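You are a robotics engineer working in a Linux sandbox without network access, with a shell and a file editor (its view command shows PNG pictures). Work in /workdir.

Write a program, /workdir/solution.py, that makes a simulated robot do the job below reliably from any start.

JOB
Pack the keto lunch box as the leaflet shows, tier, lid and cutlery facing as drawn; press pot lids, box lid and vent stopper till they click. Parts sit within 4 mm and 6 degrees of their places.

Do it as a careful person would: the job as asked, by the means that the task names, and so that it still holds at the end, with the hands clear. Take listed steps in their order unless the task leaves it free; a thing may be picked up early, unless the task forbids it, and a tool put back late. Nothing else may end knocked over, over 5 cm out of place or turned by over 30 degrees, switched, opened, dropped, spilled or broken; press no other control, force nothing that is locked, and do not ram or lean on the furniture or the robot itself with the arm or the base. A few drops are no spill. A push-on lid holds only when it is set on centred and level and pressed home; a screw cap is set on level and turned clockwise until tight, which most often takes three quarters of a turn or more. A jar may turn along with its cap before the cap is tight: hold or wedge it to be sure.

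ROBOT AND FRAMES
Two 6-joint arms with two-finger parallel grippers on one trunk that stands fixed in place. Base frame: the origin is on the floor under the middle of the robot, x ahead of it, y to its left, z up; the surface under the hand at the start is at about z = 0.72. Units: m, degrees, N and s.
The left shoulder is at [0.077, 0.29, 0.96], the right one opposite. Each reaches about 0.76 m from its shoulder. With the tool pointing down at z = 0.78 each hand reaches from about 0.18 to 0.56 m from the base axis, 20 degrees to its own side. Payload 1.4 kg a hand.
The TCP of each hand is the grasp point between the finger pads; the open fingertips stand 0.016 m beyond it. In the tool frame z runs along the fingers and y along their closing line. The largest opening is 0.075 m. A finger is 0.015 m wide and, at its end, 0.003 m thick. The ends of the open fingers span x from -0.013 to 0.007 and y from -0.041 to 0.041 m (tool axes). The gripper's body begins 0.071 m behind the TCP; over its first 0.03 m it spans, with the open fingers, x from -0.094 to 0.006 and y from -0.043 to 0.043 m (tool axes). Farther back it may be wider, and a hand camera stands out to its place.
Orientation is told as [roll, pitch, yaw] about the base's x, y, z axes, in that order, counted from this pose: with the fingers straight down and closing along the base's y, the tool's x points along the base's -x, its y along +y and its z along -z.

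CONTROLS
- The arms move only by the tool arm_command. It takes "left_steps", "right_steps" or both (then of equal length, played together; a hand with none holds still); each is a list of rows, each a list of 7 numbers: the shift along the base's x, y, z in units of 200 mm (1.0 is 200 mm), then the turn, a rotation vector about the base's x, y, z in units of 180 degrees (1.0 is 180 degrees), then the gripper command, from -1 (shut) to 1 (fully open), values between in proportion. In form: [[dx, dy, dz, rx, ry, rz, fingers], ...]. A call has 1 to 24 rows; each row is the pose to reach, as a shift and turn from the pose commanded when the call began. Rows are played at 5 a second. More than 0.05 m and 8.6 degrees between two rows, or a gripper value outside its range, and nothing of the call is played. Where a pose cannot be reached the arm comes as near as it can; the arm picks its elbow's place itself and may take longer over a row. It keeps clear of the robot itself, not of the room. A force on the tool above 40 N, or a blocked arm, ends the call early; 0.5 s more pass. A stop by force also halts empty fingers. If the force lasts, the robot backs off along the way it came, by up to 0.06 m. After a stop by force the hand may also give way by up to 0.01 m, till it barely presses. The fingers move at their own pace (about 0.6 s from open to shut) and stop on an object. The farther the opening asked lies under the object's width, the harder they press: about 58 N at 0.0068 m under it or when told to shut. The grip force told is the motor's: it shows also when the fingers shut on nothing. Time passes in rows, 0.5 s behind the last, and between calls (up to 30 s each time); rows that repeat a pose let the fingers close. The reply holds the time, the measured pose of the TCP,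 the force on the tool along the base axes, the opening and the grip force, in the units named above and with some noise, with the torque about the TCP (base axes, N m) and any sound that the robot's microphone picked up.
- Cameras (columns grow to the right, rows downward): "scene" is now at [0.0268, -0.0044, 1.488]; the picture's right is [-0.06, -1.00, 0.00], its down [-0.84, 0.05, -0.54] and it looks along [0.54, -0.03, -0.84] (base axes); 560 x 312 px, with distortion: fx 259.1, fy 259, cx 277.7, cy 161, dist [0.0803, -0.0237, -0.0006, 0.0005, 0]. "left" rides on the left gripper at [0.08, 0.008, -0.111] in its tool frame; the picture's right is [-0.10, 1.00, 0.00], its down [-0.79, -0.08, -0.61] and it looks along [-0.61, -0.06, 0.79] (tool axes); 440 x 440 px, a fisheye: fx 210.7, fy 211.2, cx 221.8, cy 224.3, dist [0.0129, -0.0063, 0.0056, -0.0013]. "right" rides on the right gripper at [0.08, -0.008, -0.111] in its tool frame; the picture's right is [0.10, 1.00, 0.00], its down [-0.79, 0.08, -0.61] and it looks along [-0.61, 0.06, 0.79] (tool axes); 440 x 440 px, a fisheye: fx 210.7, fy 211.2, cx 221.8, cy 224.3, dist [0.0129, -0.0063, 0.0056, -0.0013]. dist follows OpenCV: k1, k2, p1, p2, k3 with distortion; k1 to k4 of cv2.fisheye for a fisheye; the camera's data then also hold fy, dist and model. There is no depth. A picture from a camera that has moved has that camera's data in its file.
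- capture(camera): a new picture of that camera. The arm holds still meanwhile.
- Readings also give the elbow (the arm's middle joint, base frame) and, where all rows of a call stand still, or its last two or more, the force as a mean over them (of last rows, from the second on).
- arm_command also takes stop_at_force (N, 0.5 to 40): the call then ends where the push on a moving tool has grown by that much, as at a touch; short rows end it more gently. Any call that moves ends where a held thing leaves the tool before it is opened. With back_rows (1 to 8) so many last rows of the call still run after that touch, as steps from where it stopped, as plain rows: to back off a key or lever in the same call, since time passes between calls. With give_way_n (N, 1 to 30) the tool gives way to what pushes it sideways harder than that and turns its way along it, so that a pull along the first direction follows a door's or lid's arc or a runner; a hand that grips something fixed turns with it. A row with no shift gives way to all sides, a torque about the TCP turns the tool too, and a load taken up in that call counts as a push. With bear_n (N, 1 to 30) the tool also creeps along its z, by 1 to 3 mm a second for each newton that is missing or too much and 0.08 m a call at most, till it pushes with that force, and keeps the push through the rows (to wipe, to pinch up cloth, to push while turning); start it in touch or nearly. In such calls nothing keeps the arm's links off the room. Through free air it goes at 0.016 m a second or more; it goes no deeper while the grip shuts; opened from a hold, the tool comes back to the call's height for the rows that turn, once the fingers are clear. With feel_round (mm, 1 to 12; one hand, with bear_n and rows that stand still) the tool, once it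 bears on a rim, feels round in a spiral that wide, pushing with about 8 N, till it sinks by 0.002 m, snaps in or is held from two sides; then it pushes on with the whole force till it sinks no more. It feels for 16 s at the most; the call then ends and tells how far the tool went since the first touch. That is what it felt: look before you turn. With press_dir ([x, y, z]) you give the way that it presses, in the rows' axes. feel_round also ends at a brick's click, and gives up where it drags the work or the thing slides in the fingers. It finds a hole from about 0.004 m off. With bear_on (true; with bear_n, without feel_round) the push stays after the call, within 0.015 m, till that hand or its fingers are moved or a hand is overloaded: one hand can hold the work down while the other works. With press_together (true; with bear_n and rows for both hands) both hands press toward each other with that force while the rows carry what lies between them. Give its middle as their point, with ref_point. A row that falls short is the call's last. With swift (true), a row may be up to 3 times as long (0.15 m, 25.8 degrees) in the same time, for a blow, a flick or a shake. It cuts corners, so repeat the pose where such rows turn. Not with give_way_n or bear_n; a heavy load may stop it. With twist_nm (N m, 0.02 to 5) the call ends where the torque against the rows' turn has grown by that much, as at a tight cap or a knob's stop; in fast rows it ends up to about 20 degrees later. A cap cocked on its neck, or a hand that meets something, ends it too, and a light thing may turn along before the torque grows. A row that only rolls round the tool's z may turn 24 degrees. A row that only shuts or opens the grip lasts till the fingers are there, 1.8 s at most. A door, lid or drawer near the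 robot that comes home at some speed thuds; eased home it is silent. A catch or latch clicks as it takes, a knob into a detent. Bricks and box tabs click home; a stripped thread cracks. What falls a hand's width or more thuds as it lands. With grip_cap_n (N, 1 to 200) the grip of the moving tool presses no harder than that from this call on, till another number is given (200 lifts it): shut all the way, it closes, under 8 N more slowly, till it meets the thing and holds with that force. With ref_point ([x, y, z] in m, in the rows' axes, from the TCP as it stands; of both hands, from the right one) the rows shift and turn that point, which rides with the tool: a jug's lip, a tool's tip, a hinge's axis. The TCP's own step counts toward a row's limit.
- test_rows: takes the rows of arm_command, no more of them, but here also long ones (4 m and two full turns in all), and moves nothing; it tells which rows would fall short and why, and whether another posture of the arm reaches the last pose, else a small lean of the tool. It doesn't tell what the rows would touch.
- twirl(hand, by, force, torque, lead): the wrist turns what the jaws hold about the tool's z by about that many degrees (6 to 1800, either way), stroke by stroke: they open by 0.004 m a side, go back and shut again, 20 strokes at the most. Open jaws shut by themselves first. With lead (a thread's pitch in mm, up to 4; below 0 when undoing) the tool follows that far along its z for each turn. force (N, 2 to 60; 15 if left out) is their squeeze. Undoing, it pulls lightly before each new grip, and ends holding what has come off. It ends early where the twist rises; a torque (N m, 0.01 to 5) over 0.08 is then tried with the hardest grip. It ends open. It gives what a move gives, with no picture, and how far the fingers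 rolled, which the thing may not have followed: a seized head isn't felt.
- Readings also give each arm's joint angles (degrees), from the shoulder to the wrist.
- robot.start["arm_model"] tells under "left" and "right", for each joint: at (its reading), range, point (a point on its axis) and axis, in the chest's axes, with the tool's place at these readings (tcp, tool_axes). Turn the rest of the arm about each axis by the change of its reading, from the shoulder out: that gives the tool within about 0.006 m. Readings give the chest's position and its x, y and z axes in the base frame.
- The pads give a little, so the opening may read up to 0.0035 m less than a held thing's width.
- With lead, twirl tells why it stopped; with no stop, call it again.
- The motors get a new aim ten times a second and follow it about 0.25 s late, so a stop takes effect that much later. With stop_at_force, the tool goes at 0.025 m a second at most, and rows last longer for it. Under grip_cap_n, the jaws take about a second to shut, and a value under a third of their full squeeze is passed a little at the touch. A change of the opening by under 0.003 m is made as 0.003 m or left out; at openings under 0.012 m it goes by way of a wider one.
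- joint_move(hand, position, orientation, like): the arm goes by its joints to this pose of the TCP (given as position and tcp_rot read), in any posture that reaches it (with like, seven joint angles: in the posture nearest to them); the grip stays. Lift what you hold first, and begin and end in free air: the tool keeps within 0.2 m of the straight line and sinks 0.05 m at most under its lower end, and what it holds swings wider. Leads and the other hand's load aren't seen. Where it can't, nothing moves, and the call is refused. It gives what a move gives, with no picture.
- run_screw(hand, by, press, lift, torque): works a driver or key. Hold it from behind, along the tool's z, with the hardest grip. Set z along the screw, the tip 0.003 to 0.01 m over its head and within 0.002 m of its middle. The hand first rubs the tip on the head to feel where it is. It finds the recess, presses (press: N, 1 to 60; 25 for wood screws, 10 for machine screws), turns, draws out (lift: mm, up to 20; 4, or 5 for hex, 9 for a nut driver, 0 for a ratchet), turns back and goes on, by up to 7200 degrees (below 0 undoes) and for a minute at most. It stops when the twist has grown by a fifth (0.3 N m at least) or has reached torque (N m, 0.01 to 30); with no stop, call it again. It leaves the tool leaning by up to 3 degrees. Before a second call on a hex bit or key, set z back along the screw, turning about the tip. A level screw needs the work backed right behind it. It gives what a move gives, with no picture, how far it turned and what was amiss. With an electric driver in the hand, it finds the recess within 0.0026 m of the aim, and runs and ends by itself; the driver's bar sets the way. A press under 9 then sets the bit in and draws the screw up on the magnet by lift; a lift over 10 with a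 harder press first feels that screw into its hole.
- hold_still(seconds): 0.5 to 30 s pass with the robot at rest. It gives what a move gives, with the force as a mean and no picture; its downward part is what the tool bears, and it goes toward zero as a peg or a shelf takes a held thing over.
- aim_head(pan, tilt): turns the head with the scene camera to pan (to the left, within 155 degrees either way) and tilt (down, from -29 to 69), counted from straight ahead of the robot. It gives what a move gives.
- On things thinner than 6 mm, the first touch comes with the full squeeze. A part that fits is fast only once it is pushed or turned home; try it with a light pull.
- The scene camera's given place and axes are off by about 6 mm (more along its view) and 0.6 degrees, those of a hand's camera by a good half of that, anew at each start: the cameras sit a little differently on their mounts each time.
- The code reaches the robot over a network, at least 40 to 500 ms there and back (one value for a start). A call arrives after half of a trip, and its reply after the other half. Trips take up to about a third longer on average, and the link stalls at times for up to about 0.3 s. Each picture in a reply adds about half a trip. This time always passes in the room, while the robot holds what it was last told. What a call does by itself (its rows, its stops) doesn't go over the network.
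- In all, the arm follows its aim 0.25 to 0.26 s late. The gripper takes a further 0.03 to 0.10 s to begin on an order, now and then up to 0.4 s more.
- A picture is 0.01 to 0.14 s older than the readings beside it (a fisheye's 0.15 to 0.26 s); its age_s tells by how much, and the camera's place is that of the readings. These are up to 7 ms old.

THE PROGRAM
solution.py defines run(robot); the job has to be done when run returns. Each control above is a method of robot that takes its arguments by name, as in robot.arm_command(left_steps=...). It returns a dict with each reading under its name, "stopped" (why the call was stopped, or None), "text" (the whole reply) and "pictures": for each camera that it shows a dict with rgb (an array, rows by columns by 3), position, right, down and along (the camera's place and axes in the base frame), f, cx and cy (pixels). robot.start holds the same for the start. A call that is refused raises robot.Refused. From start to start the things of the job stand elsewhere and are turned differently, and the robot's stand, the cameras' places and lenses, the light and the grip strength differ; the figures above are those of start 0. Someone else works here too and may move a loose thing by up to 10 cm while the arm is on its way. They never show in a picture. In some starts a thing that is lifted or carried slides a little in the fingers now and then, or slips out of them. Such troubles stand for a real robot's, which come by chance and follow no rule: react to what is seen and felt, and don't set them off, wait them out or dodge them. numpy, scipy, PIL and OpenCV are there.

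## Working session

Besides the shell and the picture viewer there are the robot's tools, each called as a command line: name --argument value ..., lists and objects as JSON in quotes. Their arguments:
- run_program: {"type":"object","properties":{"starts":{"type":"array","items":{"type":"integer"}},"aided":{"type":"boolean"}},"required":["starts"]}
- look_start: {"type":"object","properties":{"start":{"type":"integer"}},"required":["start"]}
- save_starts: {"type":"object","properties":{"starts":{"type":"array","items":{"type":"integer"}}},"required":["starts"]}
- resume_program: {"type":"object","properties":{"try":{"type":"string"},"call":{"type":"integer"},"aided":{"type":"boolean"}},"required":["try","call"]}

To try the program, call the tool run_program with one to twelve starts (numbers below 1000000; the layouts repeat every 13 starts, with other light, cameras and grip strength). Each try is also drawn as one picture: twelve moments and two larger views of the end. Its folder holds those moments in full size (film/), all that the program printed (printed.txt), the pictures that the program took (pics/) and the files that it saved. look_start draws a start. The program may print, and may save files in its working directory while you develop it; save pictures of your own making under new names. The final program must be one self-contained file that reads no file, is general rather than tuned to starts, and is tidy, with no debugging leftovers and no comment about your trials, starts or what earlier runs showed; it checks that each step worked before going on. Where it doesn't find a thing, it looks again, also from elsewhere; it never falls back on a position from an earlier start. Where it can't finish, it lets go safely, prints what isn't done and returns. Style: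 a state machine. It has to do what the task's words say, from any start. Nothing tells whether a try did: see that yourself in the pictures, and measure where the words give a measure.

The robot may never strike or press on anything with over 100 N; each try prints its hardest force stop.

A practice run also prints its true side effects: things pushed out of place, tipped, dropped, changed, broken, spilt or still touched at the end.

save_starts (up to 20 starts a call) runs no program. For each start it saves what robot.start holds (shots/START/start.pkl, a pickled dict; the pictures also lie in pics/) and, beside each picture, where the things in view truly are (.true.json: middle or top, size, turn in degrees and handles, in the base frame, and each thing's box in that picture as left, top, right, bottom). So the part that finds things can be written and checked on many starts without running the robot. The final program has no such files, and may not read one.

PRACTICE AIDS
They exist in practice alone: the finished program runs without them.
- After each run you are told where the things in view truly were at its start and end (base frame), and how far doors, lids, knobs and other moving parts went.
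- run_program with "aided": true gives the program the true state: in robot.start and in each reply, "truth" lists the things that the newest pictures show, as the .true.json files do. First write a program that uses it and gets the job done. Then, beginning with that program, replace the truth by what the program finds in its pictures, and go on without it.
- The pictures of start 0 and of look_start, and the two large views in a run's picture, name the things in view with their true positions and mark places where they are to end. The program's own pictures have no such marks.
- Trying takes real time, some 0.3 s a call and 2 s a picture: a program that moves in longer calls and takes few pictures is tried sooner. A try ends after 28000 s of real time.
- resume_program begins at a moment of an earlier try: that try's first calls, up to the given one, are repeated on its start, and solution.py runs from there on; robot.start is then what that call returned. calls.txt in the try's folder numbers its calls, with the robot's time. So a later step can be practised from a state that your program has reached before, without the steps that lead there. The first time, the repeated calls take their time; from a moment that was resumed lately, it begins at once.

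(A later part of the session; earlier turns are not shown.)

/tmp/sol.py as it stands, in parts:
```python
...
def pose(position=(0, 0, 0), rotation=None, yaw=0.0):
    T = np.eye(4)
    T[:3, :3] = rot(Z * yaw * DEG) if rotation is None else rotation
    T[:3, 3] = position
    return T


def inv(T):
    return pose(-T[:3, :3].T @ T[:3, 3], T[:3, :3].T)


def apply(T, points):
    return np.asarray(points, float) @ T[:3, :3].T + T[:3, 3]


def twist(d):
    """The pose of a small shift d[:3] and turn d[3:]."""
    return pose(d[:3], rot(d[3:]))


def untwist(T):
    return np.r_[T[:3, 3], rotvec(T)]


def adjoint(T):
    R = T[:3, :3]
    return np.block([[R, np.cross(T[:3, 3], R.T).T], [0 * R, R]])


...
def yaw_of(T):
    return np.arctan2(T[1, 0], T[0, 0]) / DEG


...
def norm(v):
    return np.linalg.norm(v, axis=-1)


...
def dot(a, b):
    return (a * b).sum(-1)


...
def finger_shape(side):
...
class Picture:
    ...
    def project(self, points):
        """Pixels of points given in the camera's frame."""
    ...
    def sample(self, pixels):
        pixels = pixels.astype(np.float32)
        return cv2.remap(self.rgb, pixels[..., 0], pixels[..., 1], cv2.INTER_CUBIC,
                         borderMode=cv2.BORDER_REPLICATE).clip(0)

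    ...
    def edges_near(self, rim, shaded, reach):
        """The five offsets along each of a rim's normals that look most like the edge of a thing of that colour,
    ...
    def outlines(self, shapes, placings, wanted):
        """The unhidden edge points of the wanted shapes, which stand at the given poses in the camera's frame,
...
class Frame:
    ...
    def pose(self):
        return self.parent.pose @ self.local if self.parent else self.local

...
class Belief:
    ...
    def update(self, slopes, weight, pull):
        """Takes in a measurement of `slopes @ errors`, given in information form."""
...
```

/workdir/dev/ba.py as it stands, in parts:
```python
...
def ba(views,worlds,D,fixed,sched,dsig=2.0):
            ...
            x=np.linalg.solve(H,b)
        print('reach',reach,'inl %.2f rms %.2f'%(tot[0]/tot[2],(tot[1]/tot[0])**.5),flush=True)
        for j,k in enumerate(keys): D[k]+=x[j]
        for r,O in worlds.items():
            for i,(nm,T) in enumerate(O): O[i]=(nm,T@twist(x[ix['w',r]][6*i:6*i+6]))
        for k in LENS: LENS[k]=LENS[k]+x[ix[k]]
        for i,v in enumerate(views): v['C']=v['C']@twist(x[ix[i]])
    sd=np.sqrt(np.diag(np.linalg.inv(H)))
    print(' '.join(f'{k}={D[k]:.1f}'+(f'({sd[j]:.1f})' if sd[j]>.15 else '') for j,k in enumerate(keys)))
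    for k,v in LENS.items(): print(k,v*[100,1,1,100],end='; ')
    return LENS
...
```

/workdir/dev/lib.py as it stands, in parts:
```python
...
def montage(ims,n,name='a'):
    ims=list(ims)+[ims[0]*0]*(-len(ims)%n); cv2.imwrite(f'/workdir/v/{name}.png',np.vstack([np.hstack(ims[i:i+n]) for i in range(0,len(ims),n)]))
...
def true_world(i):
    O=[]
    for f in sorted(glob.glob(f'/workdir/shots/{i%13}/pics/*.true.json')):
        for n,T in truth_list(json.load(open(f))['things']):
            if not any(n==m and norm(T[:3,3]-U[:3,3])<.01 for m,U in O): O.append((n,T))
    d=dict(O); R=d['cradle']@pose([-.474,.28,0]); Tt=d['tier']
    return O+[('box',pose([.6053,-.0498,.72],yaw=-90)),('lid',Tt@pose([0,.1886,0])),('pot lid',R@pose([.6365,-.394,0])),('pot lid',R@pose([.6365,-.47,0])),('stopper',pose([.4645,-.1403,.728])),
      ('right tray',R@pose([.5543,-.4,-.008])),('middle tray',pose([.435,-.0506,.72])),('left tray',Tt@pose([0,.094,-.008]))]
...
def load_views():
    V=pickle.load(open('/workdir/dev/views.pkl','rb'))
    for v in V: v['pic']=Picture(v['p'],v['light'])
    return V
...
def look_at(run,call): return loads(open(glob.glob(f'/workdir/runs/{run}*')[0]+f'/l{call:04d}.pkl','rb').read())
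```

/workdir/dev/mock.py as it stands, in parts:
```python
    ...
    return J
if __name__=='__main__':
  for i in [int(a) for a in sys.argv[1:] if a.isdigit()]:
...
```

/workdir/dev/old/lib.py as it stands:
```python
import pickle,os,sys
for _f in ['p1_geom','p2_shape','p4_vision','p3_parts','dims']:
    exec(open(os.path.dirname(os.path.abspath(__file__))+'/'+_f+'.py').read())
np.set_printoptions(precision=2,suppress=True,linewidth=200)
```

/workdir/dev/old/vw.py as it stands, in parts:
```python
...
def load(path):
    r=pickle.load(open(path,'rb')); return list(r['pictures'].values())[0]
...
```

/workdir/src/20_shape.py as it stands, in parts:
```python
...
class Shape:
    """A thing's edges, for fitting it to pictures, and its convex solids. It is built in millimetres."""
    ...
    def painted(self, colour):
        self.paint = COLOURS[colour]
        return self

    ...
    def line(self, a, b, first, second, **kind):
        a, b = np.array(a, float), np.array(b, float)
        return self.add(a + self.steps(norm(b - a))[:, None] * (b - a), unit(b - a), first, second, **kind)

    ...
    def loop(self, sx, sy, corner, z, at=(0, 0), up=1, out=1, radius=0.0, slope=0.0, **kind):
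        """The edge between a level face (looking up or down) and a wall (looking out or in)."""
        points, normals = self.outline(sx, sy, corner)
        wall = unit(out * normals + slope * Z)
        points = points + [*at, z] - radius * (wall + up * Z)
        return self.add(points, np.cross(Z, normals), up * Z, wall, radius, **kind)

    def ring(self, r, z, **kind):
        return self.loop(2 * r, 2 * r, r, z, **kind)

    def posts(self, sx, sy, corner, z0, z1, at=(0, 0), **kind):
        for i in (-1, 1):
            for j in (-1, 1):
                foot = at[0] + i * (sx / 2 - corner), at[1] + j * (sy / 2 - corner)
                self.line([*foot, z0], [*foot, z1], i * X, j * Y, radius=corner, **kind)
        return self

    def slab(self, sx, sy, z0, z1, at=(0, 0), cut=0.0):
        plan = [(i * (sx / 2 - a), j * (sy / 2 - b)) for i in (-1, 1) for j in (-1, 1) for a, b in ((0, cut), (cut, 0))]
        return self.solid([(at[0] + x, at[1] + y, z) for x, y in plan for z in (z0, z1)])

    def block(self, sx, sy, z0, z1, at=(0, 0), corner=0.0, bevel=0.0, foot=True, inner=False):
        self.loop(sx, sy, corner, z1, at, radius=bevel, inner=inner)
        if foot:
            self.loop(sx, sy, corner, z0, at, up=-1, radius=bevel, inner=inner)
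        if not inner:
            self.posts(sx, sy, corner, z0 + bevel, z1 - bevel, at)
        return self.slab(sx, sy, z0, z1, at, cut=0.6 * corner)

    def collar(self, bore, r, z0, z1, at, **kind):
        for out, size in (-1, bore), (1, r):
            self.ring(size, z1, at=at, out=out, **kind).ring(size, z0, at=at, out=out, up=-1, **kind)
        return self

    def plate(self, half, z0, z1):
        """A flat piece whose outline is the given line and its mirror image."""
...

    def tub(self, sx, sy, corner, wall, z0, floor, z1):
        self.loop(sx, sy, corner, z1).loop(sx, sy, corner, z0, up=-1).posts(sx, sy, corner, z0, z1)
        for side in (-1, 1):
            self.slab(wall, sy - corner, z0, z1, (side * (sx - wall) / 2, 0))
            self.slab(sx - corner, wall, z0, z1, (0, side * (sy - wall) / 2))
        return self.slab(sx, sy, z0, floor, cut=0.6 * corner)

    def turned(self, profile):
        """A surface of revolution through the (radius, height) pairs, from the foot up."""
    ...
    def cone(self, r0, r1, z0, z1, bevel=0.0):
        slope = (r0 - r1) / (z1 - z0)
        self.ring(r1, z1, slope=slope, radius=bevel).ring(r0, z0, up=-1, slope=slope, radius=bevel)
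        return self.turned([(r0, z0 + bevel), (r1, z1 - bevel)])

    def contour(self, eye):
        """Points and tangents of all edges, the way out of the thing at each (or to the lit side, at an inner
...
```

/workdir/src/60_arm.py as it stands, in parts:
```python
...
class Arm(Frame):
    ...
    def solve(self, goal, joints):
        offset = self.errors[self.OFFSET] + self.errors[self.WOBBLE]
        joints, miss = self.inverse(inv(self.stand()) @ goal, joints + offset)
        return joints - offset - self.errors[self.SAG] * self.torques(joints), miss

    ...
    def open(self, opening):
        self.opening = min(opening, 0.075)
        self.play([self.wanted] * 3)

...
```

```bash
cd /workdir; python3 - <<'P'
def sub(f,a,b,n=1):
    s=open(f).read(); assert a in s,(f,a); open(f,'w').write(s.replace(a,b) if n==0 else s.replace(a,b,n))
f='src/20_shape.py'
sub(f,"""    def tub(self, sx, sy, corner, wall, z0, floor, z1):
        self.loop(sx, sy, corner, z1).loop(sx, sy, corner, z0, up=-1).posts(sx, sy, corner, z0, z1)
""","""    def tub(self, sx, sy, corner, wall, z0, floor, z1, bevel):
        self.loop(sx, sy, corner, z1, radius=bevel).loop(sx, sy, corner, z0, up=-1, radius=bevel)
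        self.posts(sx, sy, corner, z0, z1)
""")
P
cat > dev/parts_t.txt <<'P'
def box_shape():
    shape = Shape("teal", period=360).tub({bx}, {by}, {bc}, 3, 0, 4, {bh}, {bb})
    shape.loop({bix}, {biy}, 7.3, {bh}, out=-1, inner=True)
    for side in (-1, 1):
        shape.collar({bri}, {bro}, 4, {brh}, (-{brx}, {bry} * side), inner=True)
    shape.painted("white")
    for side in (-1, 1):
        shape.line([-31, -78, {blz} + {blh} * side], [31, -78, {blz} + {blh} * side], -Y, Y + 1e-3 * side * Z)
    return shape


def tier_shape():
    shape = Shape("white", period=360).tub({tx}, {ty}, {tc}, 3, {tz}, {tf}, {th}, {tb})
    for x, colour in (-{trx}, "purple"), (0, "pink"), ({trx}, "yellow"):
        shape.painted(colour).collar({tri}, {tro}, {tf}, {trh}, (x, 0))
    return shape


def lid_shape():
    shape = Shape("teal", period=360).block({lx}, {ly}, {lz}, {lh}, corner={lc}, bevel={lb})
    shape.block({lhx}, {lhy}, {lh}, {lhh}, inner=True).collar({lvi}, {lvo}, {lh}, {lvh}, ({lvx}, 0), inner=True)
    shape.slab(20, 20, {lh}, {lvh}, ({lvx}, 0), cut=6)
    for y in (-{luy}, {luy}):
        for side in (-1, 1):
            shape.block(2.3, 13.2, {lh}, 20, (69 * side, y), inner=True)
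            for x in (-52, 8):
                shape.block(5.3, 2.8, {lh}, {luh}, (x, y + {lug} * side), inner=True)
    return shape


def cradle_shape():
    shape = Shape("yellow", 4).block({cx}, {cy}, 0, {ch}, bevel={cb}).block({chx}, {chy}, {ch}, {chh}, bevel={cb}, foot=False)
    return shape.ring({cr}, {ch}, at=(0, -36), out=-1).ring({cr}, {ch}, at=(0, 36), out=-1)


def egg_shape():
    t = np.linspace(0.25, np.pi, 30)
    return Shape("egg", 3, 0).turned(np.c_[{er} * np.sin(t), {em} - np.cos(t) * np.where(t < np.pi / 2, {e0}, {e1})])


def cutlery_shape(colour, head, z0, z1):
    return Shape(colour, 3, 360).plate([(-{ux}, 0), (-{ux}, {uy}), (21, {uy})], {uz0}, {uz1}).plate(head, z0, z1)


def cup_shape(colour):
    return Shape(colour, 3, 0).cone({ur0}, {ur1}, 0, {uh}, {ub})


BOWL = np.linspace(0.4, np.pi, 16)
SHAPES = {{
    "box": box_shape(), "lid": lid_shape(), "tier": tier_shape(), "cradle": cradle_shape(),
    "ice pack": Shape("blue", 4).block({ix}, {iy}, 0, {ih}, corner={ic}, bevel={ib}),
    "divider": Shape("lime", 4).block({dx}, {dy}, 0, {dh}, bevel={db}).block({dtx}, {dy}, {dh}, {dth}, bevel={db}, foot=False),
    "fork": cutlery_shape("lime", [(19, 5), (32, 12.2), (65, 10.8)], {fz}, {fz} + 0.5),
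    "spoon": cutlery_shape("orange", np.c_[42.7 - 22.4 * np.cos(BOWL), 14.5 * np.sin(BOWL)], {sz}, {sz} + 0.5),
    "pot": Shape("white", 3, 0).cone({pr0}, {pr1}, 0, {ph}, {pb}),
    "pot lid": Shape("orange", 3, 0).cone({qr0}, {qr1}, {qz}, {qh}, {qb}),
    "egg": egg_shape(),
    "cheese": Shape("red", 3, 0).cone({kr}, {kr}, 0, {kh}, {kb}),
    "olive cup": cup_shape("pink"), "almond cup": cup_shape("purple"), "blueberry cup": cup_shape("ochre"),
    "stopper": Shape("yellow", 2, 0).cone({sr}, {sr}, {s0}, {s1}, {sb}).slab(10, 10, 0, {s0}, cut=3)}}
P
cat > dev/ba3.py <<'P'
from lib import *
TPL=open('/workdir/dev/parts_t.txt').read()
D0=dict(bx=245.5,by=155.6,bc=10,bh=71,bb=1,bix=239.4,biy=149.8,bri=20.8,bro=24.4,brh=8.5,brx=80.3,bry=36,blz=35,blh=9,
 tx=246,ty=156,tc=11.3,tz=4.6,tf=7.4,th=48,tb=1,trx=78,tri=20,tro=24.7,trh=11.5,
 lx=245.6,ly=155.5,lz=5,lh=8.8,lc=10.4,lb=1,lhx=58.5,lhy=11.6,lhh=27.6,lvi=6.6,lvo=10.4,lvh=15.3,lvx=95.2,luy=46,luh=22,lug=8.3,
 cx=66,cy=136,ch=11.5,cb=1,chx=38.6,chy=5.1,chh=48,cr=16.4,er=21.5,em=24.8,e0=24.8,e1=31.2,ux=64.6,uy=5.1,uz0=.5,uz1=7.2,ur0=18,ur1=26,uh=28,ub=1,
 ix=50,iy=135,ih=18,ic=6,ib=4,dx=148,dy=3,dh=54,db=.5,dtx=34.4,dth=60,fz=4.2,sz=6.1,pr0=20,pr1=22,ph=40,pb=1,qr0=24.6,qr1=24.6,qz=0,qh=10,qb=1,kr=22,kh=18.6,kb=3,sr=10.6,s0=6.1,s1=16,sb=.5,px=0,bl=0)
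def build(D):
    g=dict(globals()); exec(TPL.format(**{k:'(%r)'%float(v) for k,v in D.items()}),g); return g['SHAPES']
def gather():
    V=[]
    for v in pickle.load(open('views.pkl','rb')):
        W=[(n,T) for n,T in true_world(v['i']) if 'tray' not in n]
        C=v['C']; O=[(n,C@r,T if n not in('box','lid','pot lid','stopper') else None) for (n,T),r in zip(W,v['rel'])]
        p=v['p']; V.append(dict(p=p,light=v['light'],C=C,O=O,F=v['fingers']))
    return V
def sig(n,T):
    if T is None: return np.array([.01,.01,1e-5,1e-4,1e-4,.03])
    if n=='divider': return np.array([.002,.002,2e-4,.1,1e-3,.01])
    if n=='tier': return np.array([4e-4,4e-4,1e-5,1e-4,1e-4,.01])
    return np.array([3e-4,3e-4,1e-5 if n!='egg' else 3e-4,1e-4,1e-4,.01])
def run(V,D,fixed,sched):
    keys=[k for k in D if k not in fixed]; F=[finger_shape(s) for s in(-1,1)]; n=len(keys)
    for reach,s0 in sched:
        S=build(D); dS={}
        for j,k in enumerate(keys):
            S2=build(dict(D,**{k:D[k]+1e-3}))
            for nm in S:
                a,b=S[nm],S2[nm]
                if a.edges.shape==b.edges.shape and a.rounds.shape==b.rounds.shape and not(np.array_equal(a.edges,b.edges) and np.array_equal(a.rounds,b.rounds)): dS.setdefault(nm,[]).append((j,b))
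        H=np.eye(n)/1.5**2; b=np.zeros(n); tot=np.zeros(3); keep=[]
        for v in V:
            pic=Picture(v['p'],v['light']); O=v['O']; rel=[inv(v['C'])@T for _,T,_ in O]
            rim=pic.outlines([S[o[0]] for o in O]+F,rel+v['F'],range(len(O))); N=len(rim.owner)
            place,score=pic.edges_near(rim,np.zeros(N,bool),reach)
            AD=np.zeros((N,n)); AO=np.zeros((N,6*len(O))); AC=np.zeros((N,6)); dist=norm(rim.point)
            for i,(nm,T,_) in enumerate(O):
                m=rim.owner==i
                if not m.any(): continue
                AO[m,6*i:6*i+6]=rim.gain[m]; AC[m]=-rim.gain[m]@adjoint(inv(rel[i])); eye=inv(rel[i])[:3,3]; P=S[nm].contour(eye)[0][rim.number[m]]
                for j,bb in dS.get(nm,[]): AD[m,j]+=np.clip(dot(bb.contour(eye)[0][rim.number[m]]-P,rim.gain[m,:3])*1e3,-5,5)
            a,c=pic.sample(np.stack([rim.pixel-2*rim.normal,rim.pixel+2*rim.normal])).sum(-1)+3; con=(a-c)/(a+c)
            place=place-(D['px']*~rim.inner+D['bl']*con)[:,None]
            if 'px' in keys: AD[:,keys.index('px')]=~rim.inner
            if 'bl' in keys: AD[:,keys.index('bl')]=con
            A=np.c_[AO,AC]; P=np.r_[np.concatenate([1/sig(nm,U)**2 for nm,_,U in O]),[1/.005**2]*3,[1/.03**2]*3]
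            x0=np.r_[np.concatenate([untwist(inv(T)@(U if U is not None else pose([*T[:2,3],.72 if nm=='box' else .728],yaw=yaw_of(T))))*[1,1,1,1,1,S[nm].period>0] for nm,T,U in O]),np.zeros(6)]
            x=np.zeros(len(P)); near=np.clip(.2/dist,0,1)**3
            for sg in (1.6*s0,1.3*s0,s0,s0):
                pr=A@x; e=score*np.exp(-.5*((place-pr[:,None])/sg)**2); w=e.sum(1)/(e.sum(1)+.08); m=dot(e,place)/(e.sum(1)+1e-9)
                W=.3*w*near/sg**2; Hl=np.diag(P)+(A.T*W)@A; bl=P*x0+(A.T*W)@m; x=np.linalg.solve(Hl,bl)
            B=(A.T*W)@AD; K=np.linalg.solve(Hl,B); H+=(AD.T*W)@AD-B.T@K; b+=(AD.T*W)@m-B.T@x; keep.append((x,K))
            tot+=[(w*near).sum(),(w*near*(m-A@x)**2).sum(),near.sum()]
        d=np.linalg.solve(H,b)
        for j,k in enumerate(keys): D[k]+=d[j]
        for v,(x,K) in zip(V,keep):
            x=x-K@d; v['C']=v['C']@twist(x[-6:]); v['O']=[(nm,T@twist(x[6*i:6*i+6]),U) for i,(nm,T,U) in enumerate(v['O'])]
        print('inl %.3f rms %.3f'%(tot[0]/tot[2],(tot[1]/tot[0])**.5),flush=True)
    sd=np.sqrt(np.diag(np.linalg.inv(H)))
    print(' '.join(f'{k}={D[k]:.2f}'+(f'({sd[j]:.1f})' if sd[j]>.15 else '') for j,k in enumerate(keys)))
if __name__=='__main__':
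    V=gather(); print(len(V)); D=dict(D0)
    run(V,D,'tx ty th cx cy chh ur1 uh ix iy ih dx dy dth pr1 ph kr qz er'.split(),[(5,1.5),(4,1),(4,.8),(4,.7)])
    pickle.dump(D,open('D1.pkl','wb'))
P
cd dev; time python3 ba3.py; cat /tmp/mock.txt
```

```text
Traceback (most recent call last):
  File "/workdir/dev/ba3.py", line 1, in <module>
    from lib import *
  File "/workdir/dev/lib.py", line 2, in <module>
    for _f in sorted(glob.glob('/workdir/src/[0-8]*.py')): exec(compile(open(_f).read(),_f,'exec'))
                                                           ~~~~^^^^^^^^^^^^^^^^^^^^^^^^^^^^^^^^^^^^
  File "/workdir/src/30_parts.py", line 66, in <module>
    "box": box_shape(), "lid": lid_shape(), "tier": tier_shape(), "cradle": cradle_shape(),
           ~~~~~~~~~^^
  File "/workdir/src/30_parts.py", line 17, in box_shape
    shape = Shape("teal", period=360).tub(245, 155.4, 10, 2.8, 0, 4, 70.5)
TypeError: Shape.tub() missing 1 required positional argument: 'bevel'

real	0m0.641s
user	0m0.555s
sys	0m0.068s
```

```bash
cd /workdir; cat > dev/mkparts.py <<'P'
import pickle,sys,re
src=open('/workdir/dev/ba3.py').read(); ns={}; exec(src[src.index('D0=dict'):src.index('def build')],ns)
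D=ns['D0'] if len(sys.argv)<2 else pickle.load(open(sys.argv[1],'rb'))
s=open('/workdir/src/30_parts.py').read()
open('/workdir/src/30_parts.py','w').write(s[:s.index('def box_shape')]+open('/workdir/dev/parts_t.txt').read().format(**{k:'%g'%round(v,1) for k,v in D.items()}))
P
python3 dev/mkparts.py; cd dev; time python3 ba3.py; cat /tmp/mock.txt
```

```text
264
inl 0.823 rms 0.554
inl 0.805 rms 0.411
inl 0.794 rms 0.371
inl 0.786 rms 0.349
bx=245.27(0.2) by=155.27(0.2) bc=10.45(0.3) bh=71.50 bb=0.86(0.2) bix=239.22(0.2) biy=150.02(0.2) bri=20.30 bro=24.45 brh=9.39 brx=80.21 bry=35.64 blz=35.09 blh=10.52 tc=10.72(0.3) tz=3.93(0.2) tf=7.85(0.2) tb=0.89(0.2) trx=78.03 tri=19.86 tro=24.81 trh=12.14(0.2) lx=246.35(0.3) ly=155.57(0.2) lz=6.15(0.3) lh=8.42 lc=11.09(0.4) lb=0.73(0.3) lhx=58.51(0.3) lhy=11.95 lhh=27.40 lvi=6.62(0.2) lvo=10.66 lvh=15.12(0.2) lvx=95.96(0.3) luy=46.13 luh=21.99 lug=8.28 ch=11.86 cb=0.44 chx=39.02(0.2) chy=4.86 cr=16.36 em=23.84(0.3) e0=21.36(0.4) e1=31.31(0.3) ux=63.94 uy=5.22 uz0=1.32(0.2) uz1=7.36 ur0=17.94(0.2) ub=0.90(0.2) ic=6.00(1.5) ib=5.20(0.2) dh=54.15 db=1.73(0.2) dtx=34.01(0.2) fz=4.46(0.2) sz=6.65 pr0=19.78 pb=0.09 qr0=22.42(0.3) qr1=24.59 qh=11.60(0.5) qb=1.71(0.5) kh=17.97(0.2) kb=3.55(0.2) sr=10.67 s0=6.80(0.5) s1=18.32(0.3) sb=1.75(0.4) px=-0.13 bl=-0.01
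real	2m52.729s
user	3m30.698s
sys	0m0.834s
```

```bash
cd /workdir; cat /tmp/mock.txt; ps aux | grep mock | head -2; cat dev/ex_side.py dev/zoom.py dev/crop.py; ls runs/019_start1/pics; grep -n "pot lid" runs/018_start2/log.txt | head -40 | cut -c1-200
```

```text
agent     4971  0.0  0.0   4320  2588 ?        S    11:36   0:00 grep mock
import pickle
def run(robot):
    B=Belief(); R=Arm(B,robot,'right'); L=Arm(B,robot,'left'); out=[]
    R.opening=.05; R.move(pose([.42,-.13,.93],tool(0)))
    def snap():
        robot.hold_still(seconds=.5); p=robot.capture(camera='left')['pictures']['left']; out.append((p,R.pose,R.width))
    L.move(pose([.45,.04,.98],tool(-90,35))); snap()
    L.move(pose([.45,.03,1.0],tool(-90,70))); snap()
    R.move(pose([.42,-.13,.93],tool(45))); snap()
    R.move(pose([.42,-.13,.93],tool(-80))); snap()
    R.move(pose([.42,-.13,.95],tool(0))); L.move(pose([.45,.03,.96],tool(-90,80))); snap()
    pickle.dump(out,open('side.pkl','wb'))
from lib import *
# zoom.py RUN calls... : raw picture, brightened
run=sys.argv[1]; ims=[]
for c in sys.argv[2:]:
    J,state,truth=look_at(run,int(c)); im=J.bench.picture.rgb[:330]
    im=255*(im/255*1.2).clip(0,1)**.7
    im=cv2.resize(im[...,::-1].astype(np.uint8),None,fx=2,fy=2,interpolation=cv2.INTER_CUBIC); cv2.putText(im,f'{c} {state}',(5,20),0,.7,(255,255,255)); ims.append(im)
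montage(ims,2)
from lib import *
# crop.py RUN half calls... : crop round the step's thing with the fitted outlines
run=sys.argv[1]; h=int(sys.argv[2]); ims=[]; s=max(1,int(240/h))
for c in sys.argv[3:]:
    J,state,truth=look_at(run,int(c)); b=J.bench; t=J.thing; T=[x for x in b.known if x.known]
    shapes=[x.shape for x in T+b.fingers]; pl=[inv(b.camera.pose)@x.pose for x in T+b.fingers]
    rim=b.picture.outlines(shapes,pl,range(len(T))); p=b.picture.project(apply(inv(b.camera.pose)@t.pose,t.shape.middle)).astype(int).clip(h,439-h)
    b.picture.rgb=255*(b.picture.rgb/255*1.25).clip(0,1)**.7
    im=draw(b.picture,rim,s)[(p[1]-h)*s:(p[1]+h)*s,(p[0]-h)*s:(p[0]+h)*s].copy(); cv2.putText(im,f'{c} {state}',(5,20),0,.7,(255,255,255)); ims.append(im)
montage(ims,min(4,len(ims)))
000_left.json
000_left.png
000_right.json
000_right.png
000_scene.json
000_scene.png
006_left.json
006_left.png
010_left.json
010_left.png
014_left.json
014_left.png
019_left.json
019_left.png
024_left.json
024_left.png
23:    pot lid True [ 656.2 -464.4  732.8] 0.0 
24:    pot lid True [ 654.9 -385.8  732.8] 0.0 
120:plan 9 pot lid #92 t=287 real=418
122:approach 9 pot lid #92 t=287 real=422
123:  look #94 cam[ 1.   0.7 -0.4] | pot lid 58 0.85 d[-0.2  0.   0. ][-0. -0. -0.]
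124:pick 9 pot lid #94 t=297 real=431
126:  look #96 cam[ 0.2 -1.1 -1.2] | pot lid 58 0.72 d[-0.4  0.1  0. ][ 0.  -0.1 -0. ]
131:carry 9 pot lid #100 t=316 real=459
132:  look #102 cam[ 0.3 -0.1 -0.6] | pot lid 44 0.83 d[-0.  0.  0.][ 0.  0. -0.] | off[  88.4 -267.    46.5][  1.1   1.  -53.8] Fz -2.0 w 47.9
133:  look #104 cam[ 0.3 -0.  -0.1] | box 67 0.90 d[ 0.1 -0.   0.1][-0. -0.  0.] | pot lid 44 0.85 d[-0.1  0.   0.1][-0. -0.  0.] | off[ 1.7 -1.6 59.4][ 0.1 -0.  -0.6] Fz -0.9 w 47.9
135:align 9 pot lid #105 t=328 real=480
137:  look #107 cam[ 0.3 -0.3  0.1] | box 66 0.86 d[ 0. -0.  0.][ 0. -0.  0.] | pot lid 44 0.80 d[-0.  0.  0.][-0. -0. -0.] | off[ 0.7 -0.6 10.5][ 0.1 -0.1 -0. ] Fz 0.2 w 47.9
138:lower 9 pot lid #107 t=334 real=490
140:  look #109 cam[ 0.5 -0.   0.2] | box 64 0.86 d[-0. -0. -0.][-0. -0. -0.] | pot lid 43 0.77 d[-0.6  0.2  0.1][0.9 4.9 0. ] | off[-0.5 -0.2  1. ][ 1.2  4.8 -0.4] Fz 5.1 w 47.9
141:press 9 pot lid #109 t=340 real=501
142:  look #112 cam[0.2 0.3 0.2] | box 61 0.86 d[-0. -0. -0.][-0.  0. -0.] | pot lid 36 0.77 d[-1.3  0.3  0.6][ 0.2  1.7 -0. ] | off[ 2.4 -1.3  0.3][ 1.5  4.9 -0.5] Fz 10.4 w 47.9
144:  look #115 cam[-0.2 -0.2 -0.2] | box 56 0.77 d[-0.   0.  -0.1][-0.  0. -0.] | pot lid 23 0.75 d[-0.  0.  0.][-0.  0. -0.] | off[ 4.4 -2.8 -4.3][ 2.   3.7 -0.9] Fz 21.5 w 47.9
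145:  look #118 cam[-0.2 -0.2  0.8] | box 48 0.67 d[-0.1 -0.  -0.1][-0.  0. -0.] | pot lid 0 0.00 d[ 0.  0. -0.][-0.  0. -0.] | off[ 9.4 -4.1 -9.1][ 2.   1.7 -1.2] Fz 29.7 w 47.9
146:release 9 pot lid #118 t=374 real=580
148:check 9 pot lid #122 t=383 real=590
149:  look #123 cam[-0.  -0.1 -0.2] | box 80 0.86 d[-1.7  4.3  0.3][-0.1 -0.3 -0.9] | pot lid 39 0.85 d[-5.2  2.5 -2.9][0.4 0.3 0. ] | off[ 6.  -1.9 -2.9][ 0.4  0.3 -1.3] Fz -3.1 w 55.9
150:next_step 10 pot lid #123 t=383 real=591
151:plan 10 pot lid #123 t=383 real=591
153:approach 10 pot lid #123 t=383 real=596
154:  look #125 cam[0.9 0.6 0.1] | pot lid 58 0.85 d[-0.2  0.1  0.1][ 0. -0.  0.]
155:pick 10 pot lid #125 t=393 real=604
157:  look #127 cam[ 0.7 -0.  -0.2] | pot lid 58 0.69 d[-0.3  0.1  0.1][ 0.  -0.1 -0. ]
163:carry 10 pot lid #132 t=418 real=633
164:  look #134 cam[ 0.2 -0.1 -0.1] | pot lid 47 0.82 d[-2.5  0.5 -2. ][-0.5 -2.2 -0. ] | off[-226.4 -296.    40.2][  -0.9   -1.2 -100.8] Fz -1.9 w 47.7
165:  look #136 cam[ 0.6 -0.4  0. ] | box 70 0.90 d[-0.3  0.4  0.2][ 0.2  0.2 -0.2] | pot lid 47 0.89 d[-0.1  0.   0.1][0. 0. 0.] | off[-2.4 -2.4 56.4][ 0.3 -0.  -0.3] Fz -2.2 w 47.7
167:align 10 pot lid #137 t=431 real=655
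169:  look #139 cam[ 0.4  0.6 -0.1] | box 66 0.70 d[-0.   0.1 -0. ][0. 0. 0.] | pot lid 47 0.81 d[-0.  0.  0.][-0. -0.  0.] | off[ 1.2 -0.5  9.9][-0.1  0.   0.1] Fz -0.5 w 47.7
171:  look #141 cam[0.5 0.9 0.2] | box 65 0.71 d[ 0. -0.  0.][-0. -0.  0.] | pot lid 47 0.82 d[-0.  0.  0.][-0. -0.  0.] | off[ 0.2 -0.1 10. ][ 0.1 -0.  -0.2] Fz -0.4 w 47.7
172:lower 10 pot lid #141 t=442 real=675
174:  look #143 cam[-0.2  0.5 -0.3] | box 61 0.69 d[-0.   0.1 -0.1][ 0. -0.  0.] | pot lid 47 0.77 d[-0.  0.  0.][-0. -0.  0.] | off[ 1.7 -0.9  3.7][ 0.2 -0.6 -0.3] Fz 5.7 w 47.7
175:press 10 pot lid #143 t=448 real=686
176:  look #146 cam[-0.   0.5  0. ] | box 61 0.71 d[-0.   0.1 -0.1][-0.  0. -0.] | pot lid 42 0.80 d[-0.7  0.2  0.6][ 2.4 11.   0. ] | off[ 1.6 -1.   1.8][ 2.7  9.4 -1. ] Fz 12.4 w 47.7
177:  look #148 cam[0.2 0.5 0.1] | box 61 0.70 d[-0.1  0.1 -0.1][-0.  0. -0.] | pot lid 41 0.79 d[-0.5  0.1  0.9][0.8 3.9 0. ] | off[ 2.2 -1.4  1.4][ 3.8 12.4 -1.4] Fz 20.7 w 47.7
178:  look #152 cam[0.6 0.3 0.5] | box 52 0.68 d[-0.1  0.  -0.1][ 0. -0. -0.] | pot lid 0 0.00 d[0. 0. 0.][-0. -0. -0.] | off[  5.8  -3.1 -10. ][ 4.2 10.4 -2.4] Fz 29.1 w 47.9
179:release 10 pot lid #152 t=483 real=754
```

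```bash
cd /workdir/dev; python3 - <<'P'
from lib import *
ims=[]
for c,h in((96,45),(102,55),(107,65),(109,65),(123,55),(134,55),(143,65),(148,65)):
    J,state,truth=look_at('018_start2',c); b=J.bench; t=J.thing
    p=b.picture.project(apply(inv(b.camera.pose)@t.pose,t.shape.middle)).astype(int).clip(h,439-h)
    im=255*(b.picture.rgb/255*1.2).clip(0,1)**.75
    im=cv2.resize(im[p[1]-h:p[1]+h,p[0]-h:p[0]+h,::-1].astype(np.uint8),(400,400),interpolation=cv2.INTER_CUBIC); cv2.putText(im,f'{c} {state}',(5,20),0,.7,(255,255,255)); ims.append(im)
montage(ims,4)
P
```

```text
(no output)
```

View /workdir/v/a.png

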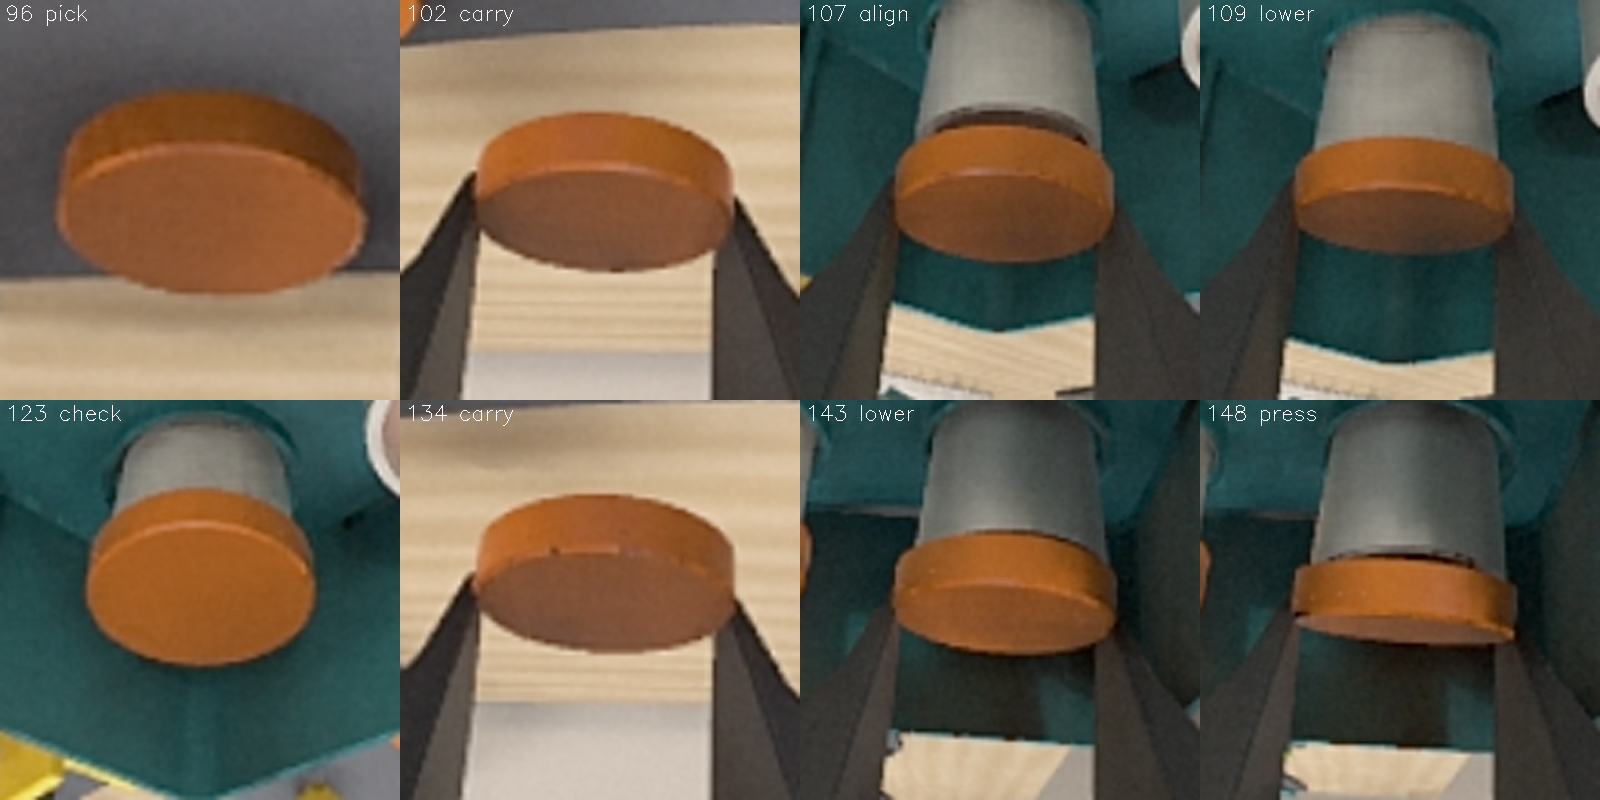

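```bash
cd /workdir; cat /tmp/mock.txt; python3 - <<'P'
import pickle
D=pickle.load(open('/workdir/dev/D1.pkl','rb'))
D.update(bx=245.5,by=155.5,bc=10.5,bh=71.6,bb=.9,bix=239.4,biy=150,bri=20.5,brh=9,blh=10.5,tz=4,tf=7.8,trh=12,trx=78,tri=20,tro=24.8,lx=246,ly=155.8,lz=6,lh=8.6,lc=11,lb=.7,lhx=58.6,lhy=12,lvx=96,luy=46,luh=22,
 ch=12,cb=.5,chx=39,chy=5,em=24.4,e0=23.6,e1=31.2,ux=64.4,uz0=1,ur0=18,ib=5,dh=54,db=1.4,dtx=34,pr0=19.9,pb=.2,qr0=24.6,qr1=24.6,qh=10,qb=.5,kh=18.2,kb=3.6,s0=6.8,s1=17.2,sb=.8)
pickle.dump(D,open('/workdir/dev/D2.pkl','wb'))
P
python3 dev/mkparts.py dev/D2.pkl; sed -n 14,80p src/30_parts.py
```

```text
def box_shape():
    shape = Shape("teal", period=360).tub(245.5, 155.5, 10.5, 3, 0, 4, 71.6, 0.9)
    shape.loop(239.4, 150, 7.3, 71.6, out=-1, inner=True)
    for side in (-1, 1):
        shape.collar(20.5, 24.5, 4, 9, (-80.2, 35.6 * side), inner=True)
    shape.painted("white")
    for side in (-1, 1):
        shape.line([-31, -78, 35.1 + 10.5 * side], [31, -78, 35.1 + 10.5 * side], -Y, Y + 1e-3 * side * Z)
    return shape


def tier_shape():
    shape = Shape("white", period=360).tub(246, 156, 10.7, 3, 4, 7.8, 48, 0.9)
    for x, colour in (-78, "purple"), (0, "pink"), (78, "yellow"):
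        shape.painted(colour).collar(20, 24.8, 7.8, 12, (x, 0))
    return shape


def lid_shape():
    shape = Shape("teal", period=360).block(246, 155.8, 6, 8.6, corner=11, bevel=0.7)
    shape.block(58.6, 12, 8.6, 27.4, inner=True).collar(6.6, 10.7, 8.6, 15.1, (96, 0), inner=True)
    shape.slab(20, 20, 8.6, 15.1, (96, 0), cut=6)
    for y in (-46, 46):
        for side in (-1, 1):
            shape.block(2.3, 13.2, 8.6, 20, (69 * side, y), inner=True)
            for x in (-52, 8):
                shape.block(5.3, 2.8, 8.6, 22, (x, y + 8.3 * side), inner=True)
    return shape


def cradle_shape():
    shape = Shape("yellow", 4).block(66, 136, 0, 12, bevel=0.5).block(39, 5, 12, 48, bevel=0.5, foot=False)
    return shape.ring(16.4, 12, at=(0, -36), out=-1).ring(16.4, 12, at=(0, 36), out=-1)


def egg_shape():
    t = np.linspace(0.25, np.pi, 30)
    return Shape("egg", 3, 0).turned(np.c_[21.5 * np.sin(t), 24.4 - np.cos(t) * np.where(t < np.pi / 2, 23.6, 31.2)])


def cutlery_shape(colour, head, z0, z1):
    return Shape(colour, 3, 360).plate([(-64.4, 0), (-64.4, 5.2), (21, 5.2)], 1, 7.4).plate(head, z0, z1)


def cup_shape(colour):
    return Shape(colour, 3, 0).cone(18, 26, 0, 28, 0.9)


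BOWL = np.linspace(0.4, np.pi, 16)
SHAPES = {
    "box": box_shape(), "lid": lid_shape(), "tier": tier_shape(), "cradle": cradle_shape(),
    "ice pack": Shape("blue", 4).block(50, 135, 0, 18, corner=6, bevel=5),
    "divider": Shape("lime", 4).block(148, 3, 0, 54, bevel=1.4).block(34, 3, 54, 60, bevel=1.4, foot=False),
    "fork": cutlery_shape("lime", [(19, 5), (32, 12.2), (65, 10.8)], 4.5, 4.5 + 0.5),
    "spoon": cutlery_shape("orange", np.c_[42.7 - 22.4 * np.cos(BOWL), 14.5 * np.sin(BOWL)], 6.6, 6.6 + 0.5),
    "pot": Shape("white", 3, 0).cone(19.9, 22, 0, 40, 0.2),
    "pot lid": Shape("orange", 3, 0).cone(24.6, 24.6, 0, 10, 0.5),
    "egg": egg_shape(),
    "cheese": Shape("red", 3, 0).cone(22, 22, 0, 18.2, 3.6),
    "olive cup": cup_shape("pink"), "almond cup": cup_shape("purple"), "blueberry cup": cup_shape("ochre"),
    "stopper": Shape("yellow", 2, 0).cone(10.7, 10.7, 6.8, 17.2, 0.8).slab(10, 10, 0, 6.8, cut=3)}
```

```bash
cd /workdir; sleep 120; cat /tmp/mock.txt; ps aux | grep mock.py | head -1
```

```text
(no output)
```

```bash
cd /workdir; cat /tmp/mock.txt; grep -n "approach" -A1 runs/018_start*/log.txt runs/014_start*/log.txt | grep look | cut -c1-170 | awk '{print}' | grep -v " 0\.[789]" | head -20
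```

```text
runs/018_start2/log.txt-32-  look #17 cam[-0.9  4.8 -2.2] | box 171 0.68 d[0.4 0.1 0.1][ 0. -0.  0.]
runs/014_start2/log.txt-32-  look #17 cam[-1.   3.  -2.1] | box 172 0.69 d[0.3 0.  0.1][-0. -0. -0.]
runs/014_start3/log.txt-59-  look #43 cam[1.5 0.5 0.4] | cradle 154 0.69 d[-0.1  0.   0.1][0. 0. 0.] | err[16.4 -8.2 -0.7] tilt 0.0/0
runs/014_start4/log.txt-32-  look #18 cam[ 1.5  1.1 -1.4] | box 144 0.66 d[-0.4  0.2 -0.1][0.  0.  0.3]
```

```bash
cd /workdir; for r in runs/018_start* runs/014_start*; do echo $r; grep -E "^(approach|pick|seek) " $r/log.txt | awk '{print $1,$2,$3}' | tr '\n' ';' | cut -c1-400; echo; done; ps aux | grep mock.py | head -1
```

```text
runs/018_start0
approach 0 box;pick 0 box;approach 2 ice;pick 2 ice;approach 7 cheese;pick 7 cheese;seek 8 cheese;seek 8 cheese;seek 8 cheese;

runs/018_start2
approach 0 box;pick 0 box;approach 3 pot;pick 3 pot;approach 4 pot;pick 4 pot;approach 9 pot;pick 9 pot;approach 10 pot;pick 10 pot;

runs/018_start3
approach 0 box;pick 0 box;approach 1 cradle;pick 1 cradle;approach 5 egg;pick 5 egg;approach 6 egg;pick 6 egg;approach 11 divider;pick 11 divider;

runs/018_start4
approach 0 box;pick 0 box;approach 11 divider;pick 11 divider;approach 12 divider;pick 12 divider;approach 13 tier;pick 13 tier;

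runs/018_start5
approach 0 box;pick 0 box;approach 13 tier;pick 13 tier;

runs/014_start0
approach 0 box;pick 0 box;approach 2 ice;pick 2 ice;approach 7 cheese;pick 7 cheese;

runs/014_start2
approach 0 box;pick 0 box;approach 3 pot;pick 3 pot;approach 3 pot;approach 3 pot;pick 3 pot;approach 4 pot;pick 4 pot;

runs/014_start3
approach 0 box;pick 0 box;approach 1 cradle;pick 1 cradle;approach 5 egg;pick 5 egg;approach 6 egg;pick 6 egg;

runs/014_start4
approach 0 box;pick 0 box;

runs/014_start5
approach 0 box;pick 0 box;
```

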